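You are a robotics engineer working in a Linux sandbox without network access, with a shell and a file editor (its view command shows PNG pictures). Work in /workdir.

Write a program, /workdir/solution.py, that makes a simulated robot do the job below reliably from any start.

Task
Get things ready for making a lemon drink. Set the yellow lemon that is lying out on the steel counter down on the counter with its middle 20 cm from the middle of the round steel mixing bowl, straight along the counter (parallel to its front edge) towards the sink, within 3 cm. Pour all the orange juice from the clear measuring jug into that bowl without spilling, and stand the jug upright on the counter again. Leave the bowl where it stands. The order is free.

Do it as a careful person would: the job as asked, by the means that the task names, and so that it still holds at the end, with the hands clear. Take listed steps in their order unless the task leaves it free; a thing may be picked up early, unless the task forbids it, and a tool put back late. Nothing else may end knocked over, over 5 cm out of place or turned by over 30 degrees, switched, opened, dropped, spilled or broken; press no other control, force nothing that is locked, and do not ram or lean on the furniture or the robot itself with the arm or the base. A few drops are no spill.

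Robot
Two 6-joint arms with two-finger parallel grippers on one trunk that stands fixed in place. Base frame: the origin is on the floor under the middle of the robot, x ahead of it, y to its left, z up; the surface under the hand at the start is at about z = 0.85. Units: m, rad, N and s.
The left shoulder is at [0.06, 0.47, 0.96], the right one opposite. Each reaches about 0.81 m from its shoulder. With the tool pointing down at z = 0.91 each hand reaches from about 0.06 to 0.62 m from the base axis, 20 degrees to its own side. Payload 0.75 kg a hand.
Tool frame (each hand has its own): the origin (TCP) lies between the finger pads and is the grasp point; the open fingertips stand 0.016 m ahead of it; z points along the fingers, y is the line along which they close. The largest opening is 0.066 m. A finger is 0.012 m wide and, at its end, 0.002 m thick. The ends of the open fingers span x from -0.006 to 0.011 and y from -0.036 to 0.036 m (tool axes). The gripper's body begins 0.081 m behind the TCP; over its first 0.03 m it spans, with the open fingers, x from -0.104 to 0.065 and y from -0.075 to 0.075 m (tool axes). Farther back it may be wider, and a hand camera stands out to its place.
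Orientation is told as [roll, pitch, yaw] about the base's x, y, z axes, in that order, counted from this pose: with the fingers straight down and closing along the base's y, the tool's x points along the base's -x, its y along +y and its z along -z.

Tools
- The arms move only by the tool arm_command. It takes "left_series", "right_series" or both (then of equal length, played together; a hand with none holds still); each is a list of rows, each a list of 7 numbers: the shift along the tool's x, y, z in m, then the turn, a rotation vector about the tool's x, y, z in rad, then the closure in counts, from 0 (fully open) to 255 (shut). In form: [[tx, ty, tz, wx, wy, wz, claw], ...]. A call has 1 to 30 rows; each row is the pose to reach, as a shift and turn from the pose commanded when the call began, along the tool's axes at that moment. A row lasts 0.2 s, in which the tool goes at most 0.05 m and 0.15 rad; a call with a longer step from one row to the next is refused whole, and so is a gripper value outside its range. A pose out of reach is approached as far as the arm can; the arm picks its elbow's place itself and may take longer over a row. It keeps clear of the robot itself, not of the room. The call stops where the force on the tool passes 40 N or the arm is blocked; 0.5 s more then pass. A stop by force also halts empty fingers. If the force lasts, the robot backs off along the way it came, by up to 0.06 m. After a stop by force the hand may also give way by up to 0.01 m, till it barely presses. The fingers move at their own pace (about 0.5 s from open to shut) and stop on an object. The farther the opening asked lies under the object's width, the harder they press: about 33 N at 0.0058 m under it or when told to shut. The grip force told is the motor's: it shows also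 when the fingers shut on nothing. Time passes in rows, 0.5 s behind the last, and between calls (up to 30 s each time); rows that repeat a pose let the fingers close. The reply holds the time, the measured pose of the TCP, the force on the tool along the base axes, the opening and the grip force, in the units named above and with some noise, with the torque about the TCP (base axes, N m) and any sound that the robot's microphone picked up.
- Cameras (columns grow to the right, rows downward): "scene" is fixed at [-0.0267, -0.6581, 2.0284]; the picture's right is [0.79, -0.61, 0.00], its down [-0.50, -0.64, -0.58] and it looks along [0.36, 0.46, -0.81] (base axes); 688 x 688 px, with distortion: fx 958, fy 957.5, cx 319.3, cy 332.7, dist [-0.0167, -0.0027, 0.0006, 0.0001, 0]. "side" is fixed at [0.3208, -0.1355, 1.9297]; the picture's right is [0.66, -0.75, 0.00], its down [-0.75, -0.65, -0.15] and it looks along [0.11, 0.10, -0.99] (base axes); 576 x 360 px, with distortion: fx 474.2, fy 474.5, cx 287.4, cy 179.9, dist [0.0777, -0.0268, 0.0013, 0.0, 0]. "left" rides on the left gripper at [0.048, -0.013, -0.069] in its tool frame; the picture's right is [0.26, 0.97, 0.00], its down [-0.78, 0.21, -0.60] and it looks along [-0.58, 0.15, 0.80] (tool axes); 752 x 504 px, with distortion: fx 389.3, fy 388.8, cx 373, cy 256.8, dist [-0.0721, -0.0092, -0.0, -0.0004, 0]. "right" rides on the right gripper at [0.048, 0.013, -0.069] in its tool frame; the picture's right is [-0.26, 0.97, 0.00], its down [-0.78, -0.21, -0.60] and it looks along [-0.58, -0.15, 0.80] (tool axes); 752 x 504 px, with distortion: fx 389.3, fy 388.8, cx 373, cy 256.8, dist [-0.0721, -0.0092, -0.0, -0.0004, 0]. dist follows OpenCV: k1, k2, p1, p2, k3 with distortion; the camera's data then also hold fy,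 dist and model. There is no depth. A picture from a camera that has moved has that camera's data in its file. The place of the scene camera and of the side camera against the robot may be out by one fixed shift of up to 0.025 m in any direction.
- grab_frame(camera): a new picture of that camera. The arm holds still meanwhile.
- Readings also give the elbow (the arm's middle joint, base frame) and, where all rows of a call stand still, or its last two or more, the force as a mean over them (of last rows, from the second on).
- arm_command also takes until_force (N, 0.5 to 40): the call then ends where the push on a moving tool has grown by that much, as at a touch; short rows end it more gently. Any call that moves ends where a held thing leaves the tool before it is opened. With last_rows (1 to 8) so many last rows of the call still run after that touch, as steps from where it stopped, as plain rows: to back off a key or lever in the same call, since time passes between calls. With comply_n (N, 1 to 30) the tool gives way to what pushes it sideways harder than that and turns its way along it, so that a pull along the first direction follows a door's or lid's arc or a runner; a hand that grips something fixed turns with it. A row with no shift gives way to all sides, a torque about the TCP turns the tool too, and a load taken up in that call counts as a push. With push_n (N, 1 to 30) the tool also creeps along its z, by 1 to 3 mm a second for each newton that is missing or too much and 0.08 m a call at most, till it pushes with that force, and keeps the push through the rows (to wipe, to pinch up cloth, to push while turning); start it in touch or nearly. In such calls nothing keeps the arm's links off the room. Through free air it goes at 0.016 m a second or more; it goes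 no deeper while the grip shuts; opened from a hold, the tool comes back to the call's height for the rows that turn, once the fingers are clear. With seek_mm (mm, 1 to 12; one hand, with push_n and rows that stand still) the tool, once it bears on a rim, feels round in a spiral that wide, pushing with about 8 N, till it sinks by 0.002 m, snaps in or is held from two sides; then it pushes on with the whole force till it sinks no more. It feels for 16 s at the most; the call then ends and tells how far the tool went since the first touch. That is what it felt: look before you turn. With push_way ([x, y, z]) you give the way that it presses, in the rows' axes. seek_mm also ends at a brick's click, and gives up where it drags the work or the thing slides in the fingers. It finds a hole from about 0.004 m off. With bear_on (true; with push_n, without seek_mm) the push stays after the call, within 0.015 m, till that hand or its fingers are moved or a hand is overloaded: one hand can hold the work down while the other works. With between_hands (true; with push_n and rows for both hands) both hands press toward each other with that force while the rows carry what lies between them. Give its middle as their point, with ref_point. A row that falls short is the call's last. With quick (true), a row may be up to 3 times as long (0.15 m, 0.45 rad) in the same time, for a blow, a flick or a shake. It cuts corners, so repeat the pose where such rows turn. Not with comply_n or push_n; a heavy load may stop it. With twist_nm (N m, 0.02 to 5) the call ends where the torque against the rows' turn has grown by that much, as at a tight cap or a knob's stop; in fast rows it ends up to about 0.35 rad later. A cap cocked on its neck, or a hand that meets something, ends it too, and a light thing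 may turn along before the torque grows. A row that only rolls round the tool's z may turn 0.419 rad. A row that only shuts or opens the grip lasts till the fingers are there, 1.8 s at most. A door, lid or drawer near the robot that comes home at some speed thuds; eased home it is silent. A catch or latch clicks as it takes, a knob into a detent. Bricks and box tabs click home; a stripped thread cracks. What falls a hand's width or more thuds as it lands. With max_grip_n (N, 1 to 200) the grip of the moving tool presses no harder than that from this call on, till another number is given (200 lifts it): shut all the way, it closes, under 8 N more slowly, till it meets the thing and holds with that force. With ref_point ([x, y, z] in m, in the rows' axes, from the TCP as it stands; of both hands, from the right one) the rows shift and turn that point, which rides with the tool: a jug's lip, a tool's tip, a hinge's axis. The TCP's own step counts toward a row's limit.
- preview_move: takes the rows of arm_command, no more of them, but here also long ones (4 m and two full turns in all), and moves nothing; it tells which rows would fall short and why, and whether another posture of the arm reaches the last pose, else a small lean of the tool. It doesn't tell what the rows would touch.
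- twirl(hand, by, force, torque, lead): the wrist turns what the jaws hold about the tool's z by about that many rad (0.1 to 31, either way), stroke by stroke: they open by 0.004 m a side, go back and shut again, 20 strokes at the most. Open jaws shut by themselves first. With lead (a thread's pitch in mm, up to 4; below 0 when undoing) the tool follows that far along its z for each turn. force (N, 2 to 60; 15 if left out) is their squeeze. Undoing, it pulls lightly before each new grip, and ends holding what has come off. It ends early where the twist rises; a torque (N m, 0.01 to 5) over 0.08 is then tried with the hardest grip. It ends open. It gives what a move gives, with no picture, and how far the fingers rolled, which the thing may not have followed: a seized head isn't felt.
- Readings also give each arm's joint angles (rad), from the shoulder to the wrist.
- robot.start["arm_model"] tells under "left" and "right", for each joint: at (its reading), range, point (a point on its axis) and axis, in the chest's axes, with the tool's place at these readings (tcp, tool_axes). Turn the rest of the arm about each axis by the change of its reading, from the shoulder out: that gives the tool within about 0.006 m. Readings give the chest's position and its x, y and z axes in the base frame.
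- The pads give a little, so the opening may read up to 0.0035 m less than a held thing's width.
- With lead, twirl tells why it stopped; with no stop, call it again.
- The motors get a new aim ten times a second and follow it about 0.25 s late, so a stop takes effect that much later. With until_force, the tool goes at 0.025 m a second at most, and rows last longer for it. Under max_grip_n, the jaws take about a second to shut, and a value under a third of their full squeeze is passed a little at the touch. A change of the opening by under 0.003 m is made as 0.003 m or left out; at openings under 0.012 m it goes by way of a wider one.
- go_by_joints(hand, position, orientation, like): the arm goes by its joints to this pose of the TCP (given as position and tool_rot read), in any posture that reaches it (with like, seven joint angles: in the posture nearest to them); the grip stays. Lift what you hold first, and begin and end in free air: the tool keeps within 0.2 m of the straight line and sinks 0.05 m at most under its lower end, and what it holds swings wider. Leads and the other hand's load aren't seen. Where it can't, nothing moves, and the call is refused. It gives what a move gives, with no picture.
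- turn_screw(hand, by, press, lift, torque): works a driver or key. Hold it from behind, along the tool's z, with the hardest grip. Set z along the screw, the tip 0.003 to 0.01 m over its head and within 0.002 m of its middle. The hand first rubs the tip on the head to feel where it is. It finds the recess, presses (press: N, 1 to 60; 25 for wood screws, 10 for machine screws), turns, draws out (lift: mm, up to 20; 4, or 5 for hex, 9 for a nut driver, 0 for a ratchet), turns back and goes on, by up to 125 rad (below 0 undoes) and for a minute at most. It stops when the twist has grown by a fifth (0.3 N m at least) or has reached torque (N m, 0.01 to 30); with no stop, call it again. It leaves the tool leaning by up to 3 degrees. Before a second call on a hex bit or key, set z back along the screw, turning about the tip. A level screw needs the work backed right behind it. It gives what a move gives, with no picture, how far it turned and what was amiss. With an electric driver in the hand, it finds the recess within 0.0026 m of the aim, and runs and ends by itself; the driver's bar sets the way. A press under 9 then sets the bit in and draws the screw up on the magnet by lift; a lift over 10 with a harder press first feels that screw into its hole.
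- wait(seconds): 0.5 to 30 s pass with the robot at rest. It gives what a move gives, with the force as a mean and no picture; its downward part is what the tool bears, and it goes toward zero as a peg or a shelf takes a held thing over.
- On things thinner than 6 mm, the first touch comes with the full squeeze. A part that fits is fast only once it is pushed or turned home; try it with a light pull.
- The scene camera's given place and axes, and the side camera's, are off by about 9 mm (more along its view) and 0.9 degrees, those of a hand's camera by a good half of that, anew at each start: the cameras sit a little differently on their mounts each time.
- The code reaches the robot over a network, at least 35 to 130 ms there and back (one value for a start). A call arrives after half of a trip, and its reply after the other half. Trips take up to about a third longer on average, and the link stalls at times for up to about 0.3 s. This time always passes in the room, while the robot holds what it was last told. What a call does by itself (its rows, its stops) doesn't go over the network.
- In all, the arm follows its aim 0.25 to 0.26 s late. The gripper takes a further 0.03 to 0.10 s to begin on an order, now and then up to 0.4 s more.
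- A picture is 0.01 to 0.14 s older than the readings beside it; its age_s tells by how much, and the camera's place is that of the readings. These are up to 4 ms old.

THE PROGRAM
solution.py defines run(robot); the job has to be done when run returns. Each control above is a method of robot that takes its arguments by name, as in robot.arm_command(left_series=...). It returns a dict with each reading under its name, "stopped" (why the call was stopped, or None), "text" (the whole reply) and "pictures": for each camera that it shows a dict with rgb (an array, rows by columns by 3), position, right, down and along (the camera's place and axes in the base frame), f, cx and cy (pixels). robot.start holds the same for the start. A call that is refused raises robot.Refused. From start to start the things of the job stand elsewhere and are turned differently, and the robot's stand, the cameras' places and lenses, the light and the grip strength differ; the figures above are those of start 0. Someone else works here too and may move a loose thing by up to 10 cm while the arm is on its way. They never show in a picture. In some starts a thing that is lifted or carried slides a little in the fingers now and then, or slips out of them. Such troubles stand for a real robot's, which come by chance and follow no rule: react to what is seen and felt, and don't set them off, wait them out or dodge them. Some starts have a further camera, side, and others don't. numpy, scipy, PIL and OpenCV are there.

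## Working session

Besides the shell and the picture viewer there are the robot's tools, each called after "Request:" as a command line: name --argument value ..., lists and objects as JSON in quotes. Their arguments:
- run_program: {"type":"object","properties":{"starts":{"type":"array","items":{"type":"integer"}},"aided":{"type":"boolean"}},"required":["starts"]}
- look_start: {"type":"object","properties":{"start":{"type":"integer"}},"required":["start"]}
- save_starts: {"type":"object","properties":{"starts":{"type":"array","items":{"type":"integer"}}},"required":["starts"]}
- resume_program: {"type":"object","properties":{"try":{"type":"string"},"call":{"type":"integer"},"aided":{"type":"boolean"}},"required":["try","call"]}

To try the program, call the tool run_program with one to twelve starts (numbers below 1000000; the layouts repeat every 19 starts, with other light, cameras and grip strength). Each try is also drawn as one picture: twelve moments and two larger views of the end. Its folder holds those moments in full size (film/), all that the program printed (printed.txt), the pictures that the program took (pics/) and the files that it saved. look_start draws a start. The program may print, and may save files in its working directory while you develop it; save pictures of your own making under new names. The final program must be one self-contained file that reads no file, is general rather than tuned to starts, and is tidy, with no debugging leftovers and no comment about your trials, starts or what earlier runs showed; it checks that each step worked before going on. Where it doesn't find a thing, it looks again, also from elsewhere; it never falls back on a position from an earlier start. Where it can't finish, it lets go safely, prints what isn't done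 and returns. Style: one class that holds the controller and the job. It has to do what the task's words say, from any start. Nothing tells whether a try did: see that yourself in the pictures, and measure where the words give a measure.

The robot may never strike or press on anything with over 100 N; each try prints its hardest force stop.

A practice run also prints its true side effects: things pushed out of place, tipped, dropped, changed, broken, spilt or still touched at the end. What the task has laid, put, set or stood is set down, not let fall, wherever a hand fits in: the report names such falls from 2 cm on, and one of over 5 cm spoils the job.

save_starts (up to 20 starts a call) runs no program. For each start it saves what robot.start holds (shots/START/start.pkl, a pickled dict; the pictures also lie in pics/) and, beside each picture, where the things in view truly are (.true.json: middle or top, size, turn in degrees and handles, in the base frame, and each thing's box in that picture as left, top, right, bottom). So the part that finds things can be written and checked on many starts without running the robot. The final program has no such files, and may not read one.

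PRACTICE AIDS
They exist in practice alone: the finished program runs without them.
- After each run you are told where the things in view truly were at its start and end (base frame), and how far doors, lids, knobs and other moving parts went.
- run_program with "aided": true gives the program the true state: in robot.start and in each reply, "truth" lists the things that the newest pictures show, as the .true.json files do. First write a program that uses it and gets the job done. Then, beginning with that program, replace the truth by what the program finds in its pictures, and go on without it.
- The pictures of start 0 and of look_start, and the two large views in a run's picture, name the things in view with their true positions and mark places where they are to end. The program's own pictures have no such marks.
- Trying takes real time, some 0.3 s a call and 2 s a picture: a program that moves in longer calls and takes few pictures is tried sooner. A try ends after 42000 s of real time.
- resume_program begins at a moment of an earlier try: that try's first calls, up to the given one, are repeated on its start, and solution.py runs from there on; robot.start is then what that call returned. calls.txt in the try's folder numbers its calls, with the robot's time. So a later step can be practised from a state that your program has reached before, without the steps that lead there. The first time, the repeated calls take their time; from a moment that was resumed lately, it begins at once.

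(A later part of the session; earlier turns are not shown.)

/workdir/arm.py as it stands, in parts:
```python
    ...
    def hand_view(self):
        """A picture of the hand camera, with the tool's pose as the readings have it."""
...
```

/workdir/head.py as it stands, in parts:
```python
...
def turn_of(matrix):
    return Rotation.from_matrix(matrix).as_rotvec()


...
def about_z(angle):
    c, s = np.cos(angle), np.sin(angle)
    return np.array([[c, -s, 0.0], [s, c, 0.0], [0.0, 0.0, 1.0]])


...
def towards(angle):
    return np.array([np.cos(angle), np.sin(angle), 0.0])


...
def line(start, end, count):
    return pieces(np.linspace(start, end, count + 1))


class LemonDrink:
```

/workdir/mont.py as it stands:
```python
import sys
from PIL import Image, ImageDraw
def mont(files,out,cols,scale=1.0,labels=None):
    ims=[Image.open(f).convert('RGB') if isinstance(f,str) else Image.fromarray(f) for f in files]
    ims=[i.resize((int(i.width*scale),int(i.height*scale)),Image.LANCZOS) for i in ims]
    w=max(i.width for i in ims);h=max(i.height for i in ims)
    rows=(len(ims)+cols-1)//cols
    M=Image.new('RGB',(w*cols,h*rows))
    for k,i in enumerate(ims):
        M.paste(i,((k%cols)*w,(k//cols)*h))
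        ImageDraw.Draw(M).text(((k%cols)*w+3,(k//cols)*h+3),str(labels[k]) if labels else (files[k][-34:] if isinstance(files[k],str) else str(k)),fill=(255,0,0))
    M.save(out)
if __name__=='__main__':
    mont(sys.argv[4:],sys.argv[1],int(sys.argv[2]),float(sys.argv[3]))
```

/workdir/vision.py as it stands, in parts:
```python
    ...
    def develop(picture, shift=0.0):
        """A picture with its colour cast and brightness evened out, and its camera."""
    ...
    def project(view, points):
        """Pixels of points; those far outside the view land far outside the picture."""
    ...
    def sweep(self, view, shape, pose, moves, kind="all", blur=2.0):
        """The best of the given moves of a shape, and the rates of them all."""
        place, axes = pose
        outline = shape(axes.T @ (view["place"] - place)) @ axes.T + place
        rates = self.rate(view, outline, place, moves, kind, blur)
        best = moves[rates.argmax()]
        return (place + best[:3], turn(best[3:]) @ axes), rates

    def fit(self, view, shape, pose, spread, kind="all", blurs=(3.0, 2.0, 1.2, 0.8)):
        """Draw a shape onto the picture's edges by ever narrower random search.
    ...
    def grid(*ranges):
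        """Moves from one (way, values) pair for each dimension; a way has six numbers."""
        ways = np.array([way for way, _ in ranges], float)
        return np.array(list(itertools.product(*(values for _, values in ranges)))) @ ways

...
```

```bash
cd /workdir && cat vision.py && cat d1.py
```

```text
    # ------------------------------------------------------------ pictures

    @staticmethod
    def develop(picture, shift=0.0):
        """A picture with its colour cast and brightness evened out, and its camera."""
        rgb = picture["rgb"].astype(np.float32)
        light = rgb.mean(2)
        mid = rgb[(light > 0.5 * np.percentile(light, 75)) & (rgb.max(2) < 235)]
        rgb /= np.median(mid / mid.mean(1, keepdims=True), 0)
        rgb = cv2.GaussianBlur(rgb * (130.0 / np.median(mid)), (0, 0), 0.8)
        return {"rgb": rgb, "fields": {},
                "place": np.array(picture["position"]) + shift,
                "axes": np.array([picture["right"], picture["down"], picture["along"]]),
                "focal": np.array([picture["f"], picture.get("fy", picture["f"])]),
                "middle": np.array([picture["cx"], picture["cy"]]),
                "dist": np.array(picture.get("dist", np.zeros(5)), float)}

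    @staticmethod
    def project(view, points):
        """Pixels of points; those far outside the view land far outside the picture."""
        seen = (points - view["place"]) @ view["axes"].T
        depth = np.maximum(seen[..., 2], 1e-3)
        x, y = seen[..., 0] / depth, seen[..., 1] / depth
        k1, k2, p1, p2, k3 = view["dist"]
        r2 = np.minimum(x * x + y * y, 2.0)
        gain = 1 + r2 * (k1 + r2 * (k2 + r2 * k3)) + 2 * (p1 * y + p2 * x).clip(-0.01, 0.01)
        return np.stack([x * gain + p2 * r2, y * gain + p1 * r2], -1) * view["focal"] + view["middle"]

    @staticmethod
    def ray(view, pixel):
        bent = ((np.asarray(pixel) - view["middle"]) / view["focal"]).reshape(1, 1, 2)
        x, y = cv2.undistortPoints(bent, np.eye(3), view["dist"]).ravel()
        return unit(np.array([x, y, 1.0]) @ view["axes"])

    def at_height(self, view, pixel, height):
        way = self.ray(view, pixel)
        return view["place"] + way * (height - view["place"][2]) / min(way[2], -1e-3)

    @staticmethod
    def sample(field, pixels):
        flat = pixels.reshape(-1, pixels.shape[-2], 2).astype(np.float32)
        values = cv2.remap(field, flat, None, cv2.INTER_LINEAR, borderMode=cv2.BORDER_CONSTANT)
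        return values.reshape(pixels.shape[:-1] + field.shape[2:])

    @staticmethod
    def tint(view):
        """Hue in degrees, saturation and brightness."""
        if "tint" not in view["fields"]:
            view["fields"]["tint"] = cv2.split(cv2.cvtColor(view["rgb"], cv2.COLOR_RGB2HSV))
        return view["fields"]["tint"]

    def edges(self, view, kind, blur):
        """Edge directions as doubled angles, so that faint outlines count as strong ones do."""
        fields = view["fields"]
        if kind not in fields:
            red, green, blue = cv2.split(view["rgb"])
            colour = (red + green) / 2 - blue
            layers = [colour] if kind == "colour" else [(red + green + blue) / 3, 0.5 * colour]
            slopes = [(cv2.Sobel(layer, cv2.CV_32F, 1, 0), cv2.Sobel(layer, cv2.CV_32F, 0, 1))
                      for layer in layers]
            xx, yy, xy = (sum(s[i] * s[j] for s in slopes) for i, j in ((0, 0), (1, 1), (0, 1)))
            floor = 4 * np.median(xx + yy) + (90.0 if kind == "colour" else 12.0) ** 2
            scale = cv2.dilate(xx + yy, np.ones((3, 3))) + floor
            fields[kind] = np.dstack([(yy - xx) / scale, -2 * xy / scale])
        if (kind, blur) not in fields:
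            fields[kind, blur] = cv2.GaussianBlur(fields[kind], (0, 0), blur)
        return fields[kind, blur]

    # ------------------------------------------------------- fitting shapes

    def support(self, view, outline, kind, blur):
        """How well each piece of an outline lies on an edge of its own direction."""
        ends = self.project(view, outline)
        way = unit(ends[..., 1, :] - ends[..., 0, :])
        edge = self.sample(self.edges(view, kind, blur), ends.mean(-2))
        return edge[..., 0] * (way[..., 0] ** 2 - way[..., 1] ** 2) \
            + edge[..., 1] * 2 * way[..., 0] * way[..., 1]

    def rate(self, view, outline, pivot, moves, kind, blur):
        """Mean support of an outline after each move (a shift, and a turn about the pivot)."""
        rates = []
        for part in np.array_split(moves, 1 + len(moves) // 500):
            moved = (outline - pivot).reshape(-1, 3) @ turn(part[:, 3:]).transpose(0, 2, 1)
            moved = (moved + pivot + part[:, None, :3]).reshape(len(part), -1, 2, 3)
            rates.append(self.support(view, moved, kind, blur).mean(1))
        return np.concatenate(rates)

    def sweep(self, view, shape, pose, moves, kind="all", blur=2.0):
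        """The best of the given moves of a shape, and the rates of them all."""
        place, axes = pose
        outline = shape(axes.T @ (view["place"] - place)) @ axes.T + place
        rates = self.rate(view, outline, place, moves, kind, blur)
        best = moves[rates.argmax()]
        return (place + best[:3], turn(best[3:]) @ axes), rates

    def fit(self, view, shape, pose, spread, kind="all", blurs=(3.0, 2.0, 1.2, 0.8)):
        """Draw a shape onto the picture's edges by ever narrower random search.

        shape gives the outline as seen from a point of its own frame; spread
        tells how far each shift and turn may be off. Returns the pose and its rate.
        """
        place, axes = pose
        spread = np.asarray(spread, float)
        random = np.random.default_rng(0)
        mean, cover = np.zeros(6), np.eye(6)
        for blur in blurs:
            move = mean * spread
            eye = (turn(move[3:]) @ axes).T @ (view["place"] - place - move[:3])
            outline = shape(eye) @ axes.T + place
            pivot = outline.mean((0, 1))
            for _ in range(5):
                tries = np.vstack([mean, random.multivariate_normal(mean, cover, 400)])
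                moves = tries * spread
                moves[:, :3] += (turn(moves[:, 3:]) - np.eye(3)) @ (pivot - place)
                rates = self.rate(view, outline, pivot, moves, kind, blur)
                best = tries[np.argsort(0.003 / blur * (tries ** 2).sum(1) - rates)[:40]]
                cover = 0.3 * cover + 0.7 * (best - mean).T @ (best - mean) / len(best)
                mean = best.mean(0)
            cover = 2.0 * cover + 1e-4 * np.eye(6)
        move = mean * spread
        return (place + move[:3], turn(move[3:]) @ axes), float(rates[0])

    @staticmethod
    def grid(*ranges):
        """Moves from one (way, values) pair for each dimension; a way has six numbers."""
        ways = np.array([way for way, _ in ranges], float)
        return np.array(list(itertools.product(*(values for _, values in ranges)))) @ ways

    @staticmethod
    def finger_shape(_eye):
        top, low = np.array([0.0074, 0.034, 0.0184]), np.array([-0.002, 0.033, 0.0161])
        finger = np.vstack([line(top, top + [0.0037, 0.0076, -0.018], 12), line(top, low, 8),
                            line(low, low + [-0.0069, 0.0018, -0.019], 12)])
        return np.vstack([finger, finger * [1, -1, 1]])

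    @staticmethod
    def bowl_shape(_eye):
        angles = np.linspace(0, 2 * np.pi, 61)
        return np.vstack([pieces(ring(BOWL_RADIUS, BOWL_HEIGHT - 0.002, angles)),
                          pieces(ring(BOWL_RADIUS - 0.006, BOWL_HEIGHT - 0.001, angles))])

    @staticmethod
    def lemon_shape(eye):
        size = np.array([LEMON_HALF_LENGTH, LEMON_RADIUS, LEMON_RADIUS])
        eye = eye / size
        across = unit(np.cross(eye, [1.0, 0.01, 0.0]))
        along = unit(np.cross(eye, across))
        angles = np.linspace(0, 2 * np.pi, 73)[:, None]
        circle = np.sqrt(1 - 1 / (eye @ eye)) * (np.cos(angles) * across + np.sin(angles) * along)
        return pieces((eye / (eye @ eye) + circle) * size)

    @staticmethod
    def wall_radius(height):
        return JUG_FOOT_RADIUS + (JUG_RIM_RADIUS - JUG_FOOT_RADIUS) * height / JUG_HEIGHT

    @staticmethod
    def rim_shape(spout=1.0):
        angles = np.linspace(-np.pi, np.pi, 73)
        bulge = spout * np.sin(np.clip(1 - (np.pi - np.abs(angles)) / 0.57, 0, 1) * np.pi / 2) ** 2
        return pieces(ring(JUG_RIM_RADIUS - 0.0005 - bulge * (JUG_LIP[0] + JUG_RIM_RADIUS),
                           JUG_HEIGHT + bulge * (JUG_LIP[2] - JUG_HEIGHT), angles))

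    def wall_shape(self, eye):
        """The two flanks of the jug and the near edge of its foot."""
        half = np.arccos(min(self.wall_radius(eye[2]) / np.hypot(eye[0], eye[1]), 0.999))
        angles = heading(eye) + np.linspace(-half, half, 21)
        foot = ring(JUG_FOOT_RADIUS, 0.001, angles)
        top = ring(self.wall_radius(0.12), 0.12, angles)
        return np.vstack([pieces(foot), line(foot[0], top[0], 16), line(foot[-1], top[-1], 16)])

    def juice_shape(self, level):
        return pieces(ring(self.wall_radius(level) - 0.002, level, np.linspace(0, 2 * np.pi, 41)))

    @staticmethod
    def handle_shape(eye):
        bend = np.linspace(0, np.pi / 2, 5)[1:-1]
        spine = np.vstack([
            np.linspace([JUG_RIM_RADIUS + 0.002, 0, HANDLE_TOP], [HANDLE_X - 0.01, 0, HANDLE_TOP], 8),
            np.stack([HANDLE_X - 0.01 + 0.01 * np.sin(bend), 0 * bend,
                      HANDLE_TOP - 0.01 + 0.01 * np.cos(bend)], 1),
            np.linspace([HANDLE_X, 0, HANDLE_TOP - 0.01], [HANDLE_X, 0, HANDLE_END + 0.004], 18)])
        way = unit(np.gradient(spine, axis=0))
        out = unit(np.cross(way, eye - spine))
        wide = np.array([0.0, HANDLE_HALF_WIDTH, 0.0])
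        thick = np.cross(way, [0.0, HANDLE_HALF_THICKNESS, 0.0])
        a, b = (out @ wide)[:, None], (out * thick).sum(1, keepdims=True)
        flank = (a * wide + b * thick) / np.hypot(a, b)
        return np.vstack([pieces(spine + flank), pieces(spine - flank)])

    def body_shape(self, eye):
        return np.vstack([self.rim_shape(0.0), self.wall_shape(eye)])

    def jug_shape(self, eye):
        return np.vstack([self.rim_shape(), self.wall_shape(eye), self.handle_shape(eye)])

    # -------------------------------------------------------- finding things

    @staticmethod
    def in_area(place):
        return all(low <= value <= high for value, (low, high) in zip(place, WORK_AREA))

    def area_grid(self, step):
        (x0, x1), (y0, y1) = WORK_AREA
        return self.grid((np.eye(6)[0], np.arange(x0, x1, step)), (np.eye(6)[1], np.arange(y0, y1, step)))

    def lemon_in(self, view):
        """The lemon's pose in a picture, or None."""
        hue, saturation, value = self.tint(view)
        mask = (hue > 40) & (hue < 66) & (saturation > 0.55) & (value > 110)
        mask = cv2.morphologyEx(mask.astype(np.uint8), cv2.MORPH_OPEN, np.ones((3, 3)))
        count, _, stats, middles = cv2.connectedComponentsWithStats(mask)
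        found = []
        for area, middle in zip(stats[1:count, cv2.CC_STAT_AREA], middles[1:count]):
            place = self.at_height(view, middle, COUNTER_Z + LEMON_RADIUS)
            reach = np.linalg.norm(place - view["place"])
            share = area / (np.pi * LEMON_RADIUS * LEMON_HALF_LENGTH * (view["focal"][0] / reach) ** 2)
            if self.in_area(place) and 0.25 < share < 2.5:
                found.append((abs(np.log(share)), place))
        if not found:
            return None
        pose = (min(found, key=lambda item: item[0])[1], np.eye(3))
        shifts = np.arange(-0.024, 0.025, 0.003)
        moves = self.grid((np.eye(6)[0], shifts), (np.eye(6)[1], shifts))
        tries = [self.sweep(view, self.lemon_shape, (pose[0], about_z(yaw)), moves, "colour")
                 for yaw in np.arange(0, np.pi, np.pi / 12)]
        pose = max(tries, key=lambda item: item[1].max())[0]
        pose, rate = self.fit(view, self.lemon_shape, pose, [0.003, 0.003, 0, 0, 0, 0.15], "colour", (1.2, 0.8))
        return pose, rate

    def bowl_in(self, view):
        """The middle of the bowl's foot in a picture, or None."""
        pose = (COUNTER_Z * UP, np.eye(3))
        pose, _ = self.sweep(view, self.bowl_shape, pose, self.area_grid(0.006))
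        pose, rate = self.fit(view, self.bowl_shape, pose, [0.004, 0.004, 0, 0, 0, 0], blurs=(1.2, 0.8))
        return pose[0], rate

    def jug_places_in(self, view):
        """Likely places of the filled jug, the best first: where orange lies inside its outline."""
        hue, saturation, _ = self.tint(view)
        orange = np.clip((saturation - 0.1) / 0.25, 0, 1) * ((hue > 12) & (hue < 40))
        moves = self.area_grid(0.008)
        places = moves[:, :3] + COUNTER_Z * UP
        disc = np.vstack([ring(r, 0.025, np.arange(0, 6.28, 0.006 / r)) for r in (0.015, 0.03, 0.042)])
        rates = self.sample(orange.astype(np.float32), self.project(view, places[:, None] + disc)).mean(1)
        found = []
        for _ in range(3):
            place = places[rates.argmax()]
            if rates.max() < 0.2:
                break
            shifts = np.arange(-0.04, 0.041, 0.003)
            pose, edge = self.sweep(view, self.body_shape, (place, np.eye(3)),
                                    self.grid((np.eye(6)[0], shifts), (np.eye(6)[1], shifts)), blur=1.2)
            found.append((rates.max(), edge.max(), pose[0], place))
            rates[np.linalg.norm(places - place, axis=1) < 0.1] = 0
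        return found

import pickle
class Dev(LemonDrink):
    log=[];truth={}
    def snap(s,tag):
        r=s.robot.grab_frame(camera='right')
        for t in r['truth']: s.truth[t['name']]=t
        s.log.append(dict(tag=tag,cam='right',pic=r['pictures']['right'],truth=dict(s.truth),read={k:v for k,v in s.state.items() if k not in('pictures','truth')}))
    def go(s):
        for t in s.robot.start['truth']: s.truth[t['name']]=t
        j=s.truth['printed measuring jug'];y=np.radians(j['yaw']);c=np.array(j['centre'])-.0133*towards(y);c[2]=.85
        s.jug=(c,about_z(y));s.bowl=np.array(s.truth['steel mixing bowl']['centre']);L=s.truth['lemon'];s.lemon=(np.array(L['centre']),about_z(np.radians(L['yaw'])))
        for b in(0.2,1.0):
            s.travel(s.viewpoint(c+.11*UP,b));s.snap('over')
        opts=[]
        for side in(1,-1):
            R=s.pointing(y+side*np.pi/2,np.radians(25));g=c+.094*towards(y)+.095*UP
            P=[(g-k*R[:,2],R) for k in(.12,.07,.04,0)]
            opts.append((s.strain(P)+(9 if s.clearance(P,('jug',))<0 else 0),side,P,s.clearance(P,('jug',))))
        print([(o[0],o[1],o[3]) for o in opts]);cost,side,P,_=min(opts,key=lambda o:o[0])
        v=s.viewpoint(c+.04*towards(y)+.08*UP,y+side*np.pi/2,.95,.25)
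        s.travel(v);s.snap('mid')
        if cost<9:
            s.set_opening(.034);s.travel(P[0]);s.settle(P[0]);s.snap('p12')
            s.slide(P[1]);s.snap('p7');s.slide(P[2]);s.snap('p4');print('err',s.pose()[0]-P[2][0]);s.slide(P[0],within=.01)
        s.set_opening(.066)
        opts=[]
        for k in(0,np.pi):
            R=s.pointing(np.radians(L['yaw'])+k,np.radians(55));P=[(s.lemon[0]-d*R[:,2],R) for d in(.14,.055)]
            opts.append((s.strain(P)+(9 if s.clearance(P,('lemon',))<0.01 else 0),P))
        print([o[0] for o in opts]);cost,P=min(opts,key=lambda o:o[0])
        if cost<9:
            s.travel(P[0]);s.settle(P[0]);s.snap('l14');s.slide(P[1]);s.snap('l5');s.slide(P[0],within=.01)
        v=s.viewpoint(s.bowl*FLAT+.975*UP,1.,1.,.35)
        if v is not None: s.travel(v);s.snap('bowl')
        pickle.dump((s.log,{k:v for k,v in s.robot.start.items()}),open('log.pkl','wb'))
def run(robot): Dev(robot).go()
go_by_joints refuses out-of-reach poses; own joint interpolation as rows in explib.jgo
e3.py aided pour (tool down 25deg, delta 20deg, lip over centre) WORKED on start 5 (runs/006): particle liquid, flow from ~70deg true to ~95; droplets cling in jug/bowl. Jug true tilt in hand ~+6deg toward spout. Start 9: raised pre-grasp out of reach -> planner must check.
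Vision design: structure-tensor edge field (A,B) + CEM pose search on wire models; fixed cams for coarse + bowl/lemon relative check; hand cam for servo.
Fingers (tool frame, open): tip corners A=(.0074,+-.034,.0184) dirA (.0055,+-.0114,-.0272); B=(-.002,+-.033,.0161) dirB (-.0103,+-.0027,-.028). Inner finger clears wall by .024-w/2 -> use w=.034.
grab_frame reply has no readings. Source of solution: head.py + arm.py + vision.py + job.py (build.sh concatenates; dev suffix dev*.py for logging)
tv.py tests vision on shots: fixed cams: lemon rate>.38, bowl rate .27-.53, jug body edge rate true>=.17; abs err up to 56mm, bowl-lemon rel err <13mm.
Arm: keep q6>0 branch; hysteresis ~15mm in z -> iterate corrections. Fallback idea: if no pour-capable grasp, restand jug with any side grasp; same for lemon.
```

```bash
cd /workdir && cat tv.py | head -40; cat > dl.py <<'EOF'
import pickle,sys,numpy as np,cv2
exec(open('head.py').read()+open('arm.py').read()+open('vision.py').read())
from mont import mont
class Fake:
    def __init__(s,start): s.start=start
    def grab_frame(s,camera): return {'pictures':{camera:s.pic}}
def load(n,run='007'):
    log,start=pickle.load(open(f'runs/{run}_start{n}/log.pkl','rb'))
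    f=Fake(start);return log,LemonDrink(f)
def view(c,e):
    c.robot.pic=e['pic'];return c.hand_view()
def tjug(e):
    j=e['truth']['printed measuring jug'];y=np.radians(j['yaw']);c=np.array(j['centre'])-.0133*towards(y);c[2]=.85
    return c,about_z(y)
def tlem(e):
    L=e['truth']['lemon'];return np.array(L['centre']),about_z(np.radians(L['yaw']))
def draw(c,img,v,shape,pose,col):
    p,a=pose;o=shape(a.T@(v['place']-p))@a.T+p
    for s in c.project(v,o):
        if np.abs(s).max()<3000: cv2.line(img,tuple((s[0]*16).astype(int)),tuple((s[1]*16).astype(int)),col,1,cv2.LINE_AA,4)
S=[20,21,23,25,26,28,34,35]
EOF
python3 - <<'EOF'
exec(open('/workdir/dl.py').read())
ims=[];lab=[]
for n in (20,21):
    log,c=load(n)
    for e in log:
        v=view(c,e);img=e['pic']['rgb'].copy()
        draw(c,img,v,c.jug_shape,tjug(e),(255,0,0));draw(c,img,v,c.lemon_shape,tlem(e),(255,0,0))
        ims.append(img);lab.append(f"{n} {e['tag']}")
mont(ims[:9],'v/a.png',3,.8,lab[:9])
EOF
```

```text
import pickle,json,glob,time,sys
exec(open('head.py').read()+open('vision.py').read())
np.set_printoptions(precision=3,suppress=True,linewidth=200)
def truth(s):
    T={}
    for f in glob.glob(f'shots/{s}/pics/*.true.json'):
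        for t in json.load(open(f))['things']: T[t['name']]=t
    j=T['printed measuring jug'];y=np.radians(j['yaw'])
    return np.array(T['lemon']['centre']),np.radians(T['lemon']['yaw']),np.array(T['steel mixing bowl']['centre']),np.array(j['centre'])-.0133*towards(y),y
mm=lambda v:np.round(np.array(v)*1000).astype(int).tolist()
if __name__=='__main__':
  S=LemonDrink()
  for s in (map(int,sys.argv[1:]) if len(sys.argv)>1 else range(19)):
    d=pickle.load(open(f'shots/{s}/start.pkl','rb'));L,ly,B,J,jy=truth(s)
    for c in('scene','side'):
        if c not in d['pictures']: continue
        t=time.time();v=S.develop(d['pictures'][c]);l=S.lemon_in(v);b=S.bowl_in(v);js=S.jug_places_in(v)
        print(s,c,'L',None if l is None else (mm((l[0][0]-L)[:2]),round((np.degrees(heading(l[0][1][:,0])-ly)+90)%180-90),round(l[1],2)),'B',mm((b[0]-B)[:2]),round(b[1],2),'rel',None if l is None else mm((b[0]-B-l[0][0]+L)[:2]),'J',[(round(float(a),2),round(float(e),2),mm((p-J)[:2])) for a,e,p,q in js],round(time.time()-t,1))
```

View /workdir/v/a.png

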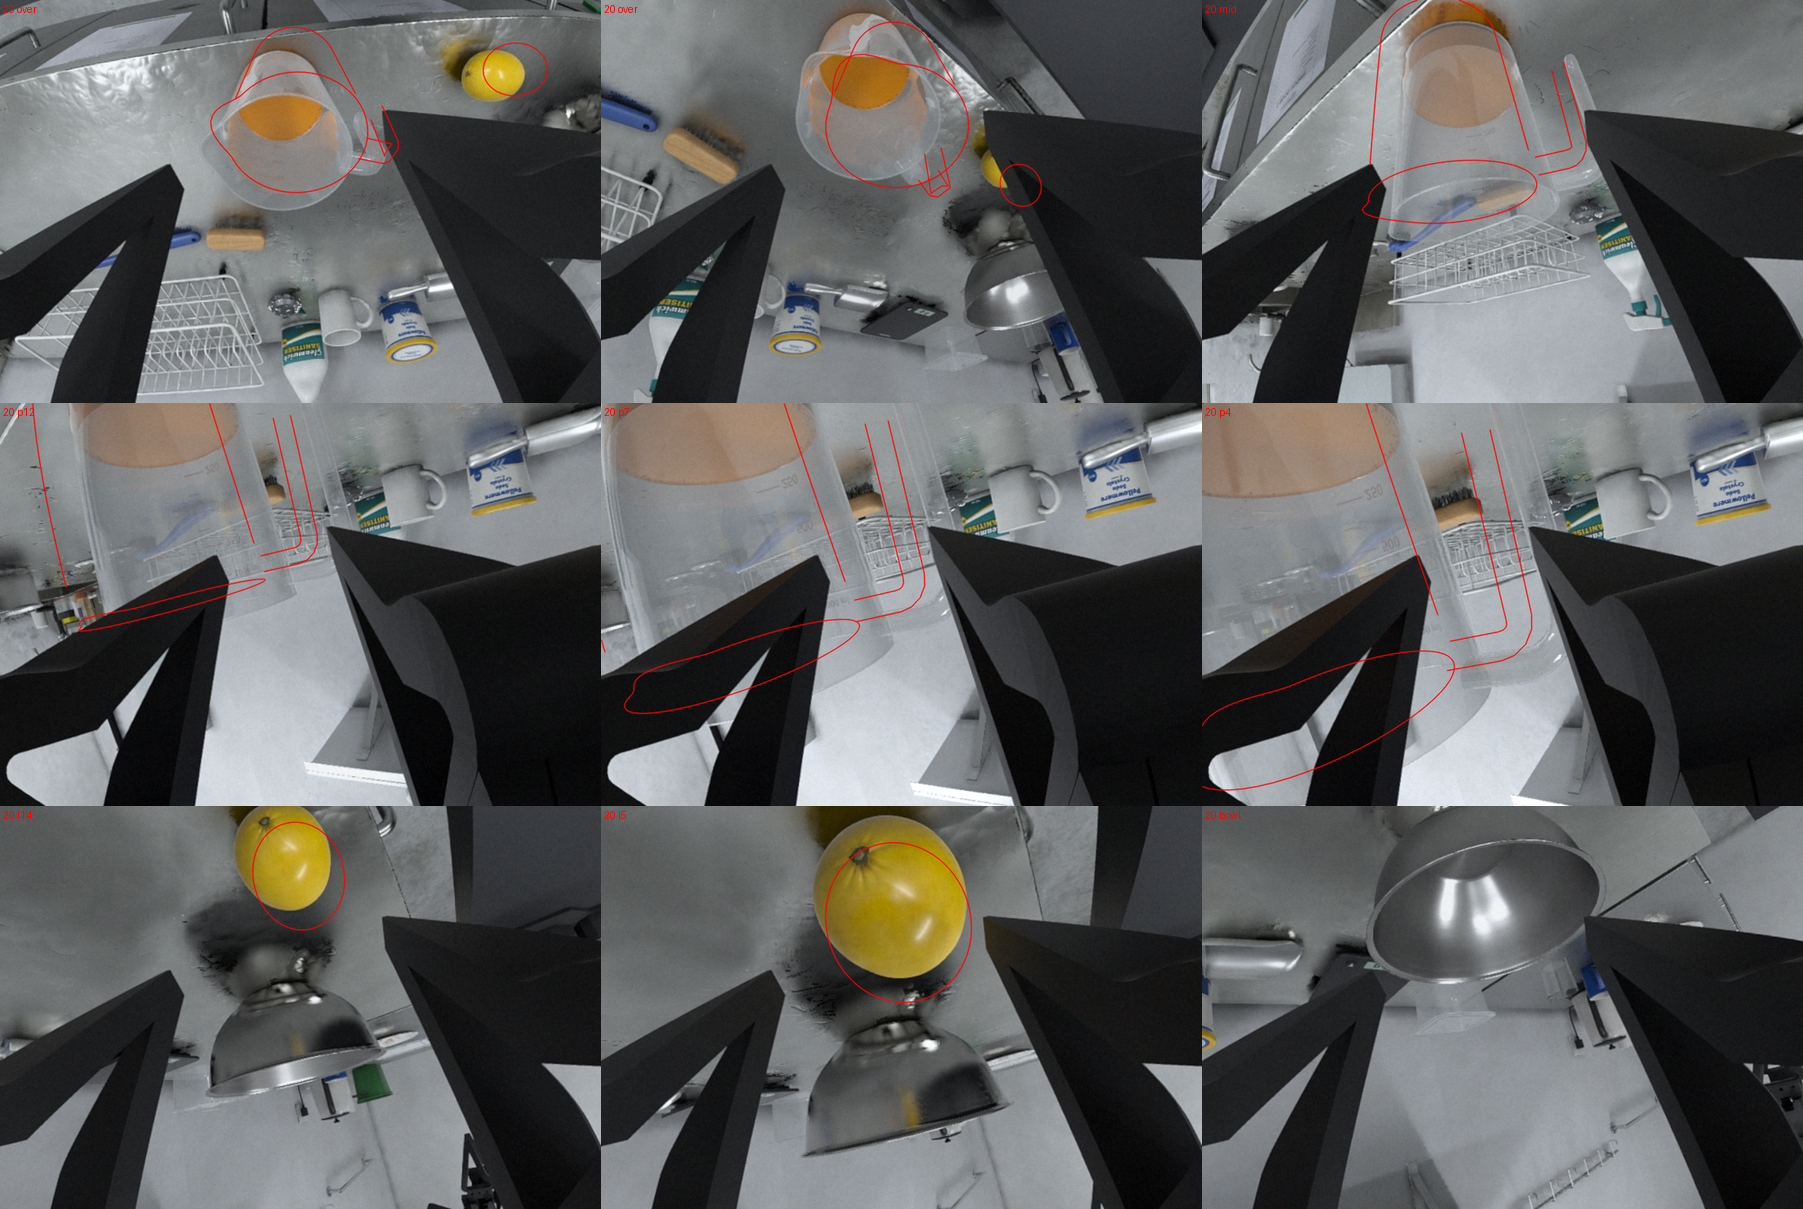

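```bash
cd /workdir && cat >> dl.py <<'EOF'
np.set_printoptions(precision=3,suppress=True,linewidth=200)
mm=lambda v:np.round(np.array(v)*1000,1).tolist()
def calib(c,pic):
    v=c.develop(pic);v['place']=c.given_mount;v['axes']=c.camera_axes
    sh=np.arange(-.012,.0121,.001)
    pose,r=c.sweep(v,c.finger_shape,(np.zeros(3),np.eye(3)),c.grid(*[(w,sh) for w in np.eye(6)[:3]]),blur=2.)
    pose,rate=c.fit(v,c.finger_shape,pose,[.001,.001,.001,0,0,0],blurs=(1.2,.8))
    return pose,rate,v
EOF
python3 - <<'EOF'
exec(open('/workdir/dl.py').read())
import time
ims=[];lab=[]
for n in S:
    log,c=load(n)
    out=[]
    for k,pic in enumerate([c.robot.start['pictures']['right']]+[e['pic'] for e in log if e['tag'] in('over','l14','bowl')]):
        t=time.time();pose,rate,v=calib(c,pic);out.append((mm(pose[0]),round(rate,2)))
        if k==0:
            img=pic['rgb'].copy();draw(c,img,v,c.finger_shape,pose,(255,0,0));ims.append(img[80:400,100:660]);lab.append(str(n))
    print(n,out,round(time.time()-t,2))
mont(ims,'v/a.png',3,1.1,lab)
EOF
```

```text
20 [([4.4, -6.1, -0.0], 0.64), ([4.4, -6.1, -0.0], 0.62), ([4.4, -6.1, -0.0], 0.56), ([4.4, -6.1, -0.1], 0.62), ([4.4, -6.1, 0.0], 0.47)] 0.48
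21 [([1.3, -1.6, 11.4], 0.64), ([1.3, -1.6, 11.5], 0.62), ([1.2, -1.6, 11.8], 0.63), ([1.3, -1.6, 11.5], 0.66), ([1.3, -1.6, 11.7], 0.53)] 0.4
23 [([-2.4, -2.9, 10.0], 0.6), ([-2.4, -2.9, 10.0], 0.6), ([-2.4, -2.9, 10.0], 0.58), ([-2.4, -3.0, 10.1], 0.45), ([-2.3, -2.9, 10.0], 0.48)] 0.41
25 [([4.3, 2.6, -1.3], 0.49), ([4.5, 2.6, -0.8], 0.46), ([4.3, 2.6, -1.3], 0.46), ([4.3, 2.7, -1.8], 0.42), ([4.6, 2.5, -0.6], 0.47)] 0.39
26 [([0.2, -0.8, 1.3], 0.42), ([0.4, -0.8, 2.5], 0.38), ([0.1, -0.8, 1.5], 0.43), ([0.1, -0.8, 1.3], 0.44), ([0.2, -0.7, 1.3], 0.38)] 0.43
28 [([1.8, 3.6, -3.8], 0.52), ([1.8, 3.7, -4.1], 0.47), ([1.8, 3.7, -4.2], 0.4), ([1.8, 3.6, -3.9], 0.45), ([1.8, 3.6, -3.8], 0.49)] 0.46
34 [([-3.1, 8.0, 0.8], 0.61), ([-3.1, 8.0, 0.8], 0.61), ([-3.1, 8.1, 0.8], 0.56), ([-3.1, 8.0, 0.8], 0.6), ([-3.1, 8.0, 0.8], 0.55)] 0.49
35 [([-0.7, -1.5, 4.8], 0.61), ([-0.7, -1.5, 4.8], 0.6), ([-0.7, -1.5, 4.7], 0.57), ([-0.7, -1.5, 4.8], 0.52)] 0.46
```

View /workdir/v/a.png

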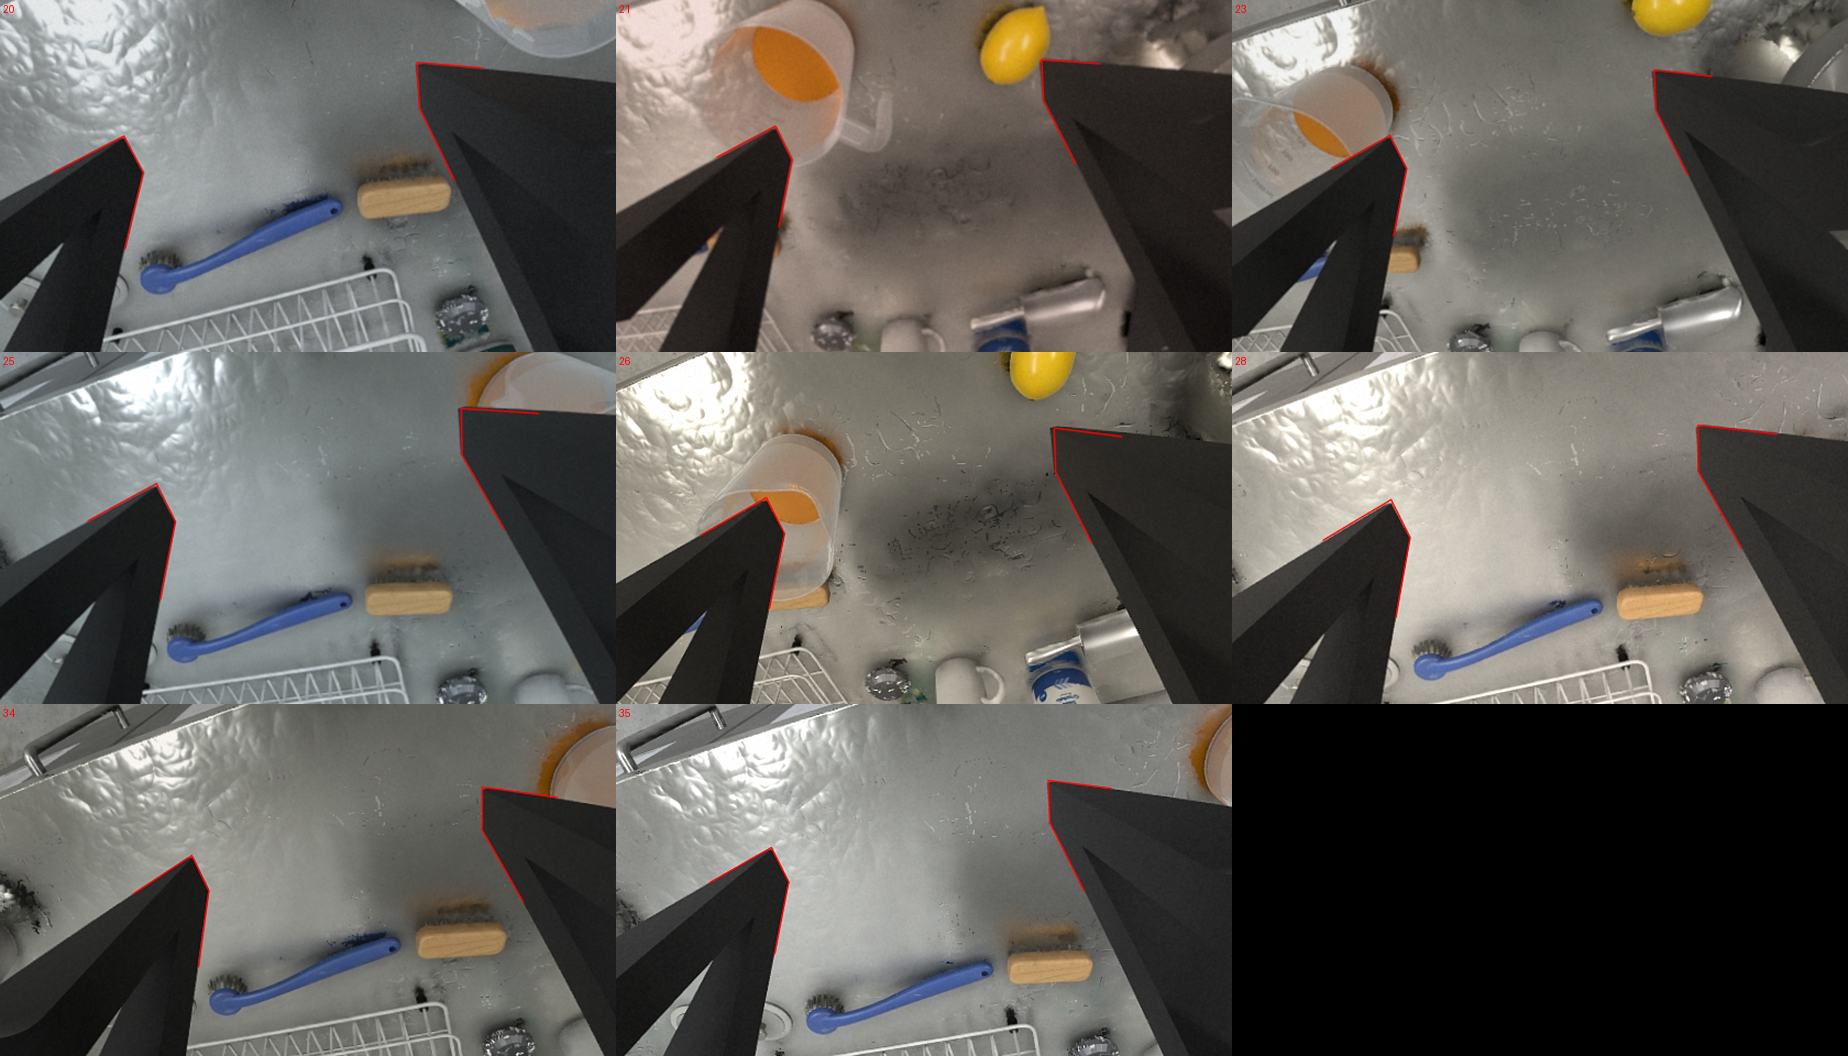

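```bash
cd /workdir && cat >> dl.py <<'EOF'
def calibrate(c):
    v=c.develop(c.robot.start['pictures']['right']);v['place']=c.given_mount;v['axes']=c.camera_axes
    sh=np.arange(-.016,.0161,.001)
    pose,r=c.sweep(v,c.finger_shape,(np.zeros(3),np.eye(3)),c.grid(*[(w,sh) for w in np.eye(6)[:3]]),blur=2.)
    pose,rate=c.fit(v,c.finger_shape,pose,[.001,.001,.001,.004,.004,.008],blurs=(1.2,.8))
    c.mount=c.given_mount-pose[0]
    return pose,rate
def hidden(v,fitp,truep):
    # true tool = T_true * T_fit^-1 * read tool
    p,a=v['tool'];R=truep[1]@fitp[1].T
    pt=truep[0]+R@(p-fitp[0]);at=R@a
    return pt-p,np.degrees(turn_of(R)),a.T@(pt-p),np.degrees(turn_of(a.T@at))
EOF
python3 - <<'EOF'
exec(open('/workdir/dl.py').read())
import time
ims=[];lab=[];res={}
for n in S:
    log,c=load(n);pose,rate=calibrate(c);print(n,mm(pose[0]),np.degrees(turn_of(pose[1])),round(rate,2))
    for k,e in enumerate(log):
        if e['tag'] not in('over','mid'):continue
        t=time.time();v=view(c,e);T=tjug(e)
        s1=np.arange(-.04,.0401,.004);s2=np.arange(-.024,.0241,.004)
        pose,r=c.sweep(v,c.jug_shape,T,c.grid((np.eye(6)[0],s1),(np.eye(6)[1],s1),(np.eye(6)[2],s2)),blur=3.)
        pose,rate=c.fit(v,c.jug_shape,pose,[.005,.005,.005,.05,.05,.06])
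        h=hidden(v,pose,T);res[n,k]=pose
        print('  ',e['tag'],round(rate,2),'jug shift',mm(pose[0]-T[0]),'tcp err',mm(h[0]),'rot base',h[1].round(1),'rot tool',h[3].round(1),round(time.time()-t,1))
        img=e['pic']['rgb'].copy();draw(c,img,v,c.jug_shape,pose,(255,0,0));ims.append(img[0:330,150:590]);lab.append(f"{n} {e['tag']}")
mont(ims[:12],'v/a.png',4,1.,lab[:12]);mont(ims[12:],'v/b.png',4,1.,lab[12:])
EOF
```

```text
20 [4.4, -6.1, -0.0] [ 0.07  -0.069  0.113] 0.64
   over 0.46 jug shift [25.2, -12.3, 7.2] tcp err [-11.3, 3.5, -1.9] rot base [ 2.9  2.5 -3.5] rot tool [-2.8  1.9  3.9] 0.9
   over 0.4 jug shift [13.2, -23.9, -3.2] tcp err [-8.7, 4.4, 1.3] rot base [ 4.3  1.3 -2.9] rot tool [-2.9 -2.9  3.5] 1.1
   mid 0.38 jug shift [23.8, 11.2, 18.5] tcp err [-6.1, -5.3, -9.8] rot base [ 1.7  3.1 -5.5] rot tool [2.7 3.5 4.8] 0.9
21 [1.3, -1.7, 11.5] [ 0.096 -0.066 -0.227] 0.67
   over 0.5 jug shift [8.7, -16.6, 1.4] tcp err [-7.1, 5.8, -0.3] rot base [1.5 0.4 1.5] rot tool [-1.8  0.1 -1.2] 0.8
   over 0.5 jug shift [2.6, -17.3, -3.7] tcp err [-3.7, 2.9, 1.1] rot base [ 2.2 -0.5  2. ] rot tool [-1.1 -2.1 -1.9] 0.8
   mid 0.27 jug shift [10.8, -1.3, 8.3] tcp err [2.5, 2.2, -4.4] rot base [ 0.1  3.3 -1. ] rot tool [ 2.3  2.6 -0.4] 0.8
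23 [-2.4, -3.0, 10.0] [ 0.067 -0.065 -0.188] 0.62
   over 0.46 jug shift [5.8, -24.9, 0.3] tcp err [-3.3, 2.2, 1.5] rot base [3.7 0.5 1.7] rot tool [-4.  -0.2 -1.1] 0.8
   over 0.46 jug shift [-1.2, -25.9, -6.2] tcp err [0.9, 0.8, 1.9] rot base [ 4.2 -0.4  1.9] rot tool [-2.3 -3.7 -1.5] 0.8
   mid 0.28 jug shift [17.7, -4.4, 6.0] tcp err [0.0, -4.6, -1.7] rot base [ 2.5  3.8 -2.3] rot tool [ 4.   3.1 -0.1] 0.8
25 [4.4, 2.4, -1.1] [ 0.104 -0.149 -0.56 ] 0.65
   over 0.48 jug shift [-10.6, 10.3, -2.7] tcp err [-0.5, 1.9, -0.3] rot base [-1.6 -2.  -2.3] rot tool [ 2.3 -1.7  2. ] 0.9
   over 0.48 jug shift [-8.8, 14.0, 2.3] tcp err [-1.1, -0.6, -1.2] rot base [-2.1 -1.4 -1.9] rot tool [2.6 1.  1.5] 0.9
   mid 0.3 jug shift [-11.0, -4.8, -6.2] tcp err [6.0, 8.5, 2.2] rot base [-0.4 -2.6 -2. ] rot tool [ 0.3 -2.5  2.2] 0.9
26 [0.3, -1.0, 1.8] [ 0.161 -0.216 -0.688] 0.58
   over 0.43 jug shift [-3.3, -7.9, -3.9] tcp err [-4.5, 1.0, 1.9] rot base [ 1.7 -1.5 -1.3] rot tool [-1.1 -1.8  1.5] 0.7
   over 0.5 jug shift [-10.6, 2.0, -3.5] tcp err [-0.9, -4.5, 0.8] rot base [ 0.7 -1.9 -1.1] rot tool [ 1.4 -1.6  0.9] 0.7
   mid 0.29 jug shift [-5.4, 9.1, -4.4] tcp err [8.3, -12.8, 3.6] rot base [0.9 0.6 0.5] rot tool [-1.2 -0.   0.2] 0.7
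28 [1.8, 3.5, -3.9] [ 0.073 -0.131 -0.436] 0.63
   over 0.45 jug shift [8.3, -11.7, 3.7] tcp err [-4.0, 3.0, -1.8] rot base [ 2.8  0.8 -2.4] rot tool [-2.   0.3  3.2] 0.8
   over 0.46 jug shift [4.0, -13.3, -4.2] tcp err [-3.4, 0.3, 0.8] rot base [ 3.1  0.7 -2.1] rot tool [-1.5 -2.2  2.7] 0.8
   mid 0.28 jug shift [10.5, -6.1, 10.4] tcp err [4.4, 4.1, -2.3] rot base [ 2.7  2.  -4.4] rot tool [1.4 3.1 4.3] 0.8
34 [-3.1, 8.0, 0.8] [-0.096 -0.001  0.103] 0.62
   over 0.45 jug shift [-2.5, 16.2, 0.9] tcp err [-1.7, -3.2, -1.8] rot base [-1.3 -0.7 -3.7] rot tool [ 2.  -0.4  3.4] 0.8
   over 0.4 jug shift [-1.1, 11.5, 3.1] tcp err [-3.0, -3.9, -2.2] rot base [-0.7  0.1 -3.9] rot tool [0.9 0.6 3.8] 0.8
   mid 0.41 jug shift [7.1, 3.1, 7.5] tcp err [-4.4, 4.0, -2.0] rot base [-0.6  3.1 -3.7] rot tool [-0.3  1.1  4.8] 0.8
35 [-0.7, -1.5, 4.8] [ 0.044 -0.084  0.048] 0.61
   over 0.48 jug shift [5.6, 11.0, 3.8] tcp err [-1.7, -4.6, -2.4] rot base [-1.   0.7 -0.5] rot tool [0.9 0.9 0.4] 0.8
   over 0.43 jug shift [6.5, 8.3, 3.6] tcp err [-4.1, -3.9, -2.1] rot base [-0.4  0.9 -2. ] rot tool [-0.2  0.8  2. ] 0.8
   mid 0.42 jug shift [5.9, -0.2, 4.5] tcp err [-6.7, 4.0, -2.7] rot base [ 0.3  1.6 -3.2] rot tool [0.5 0.  3.5] 0.8
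```

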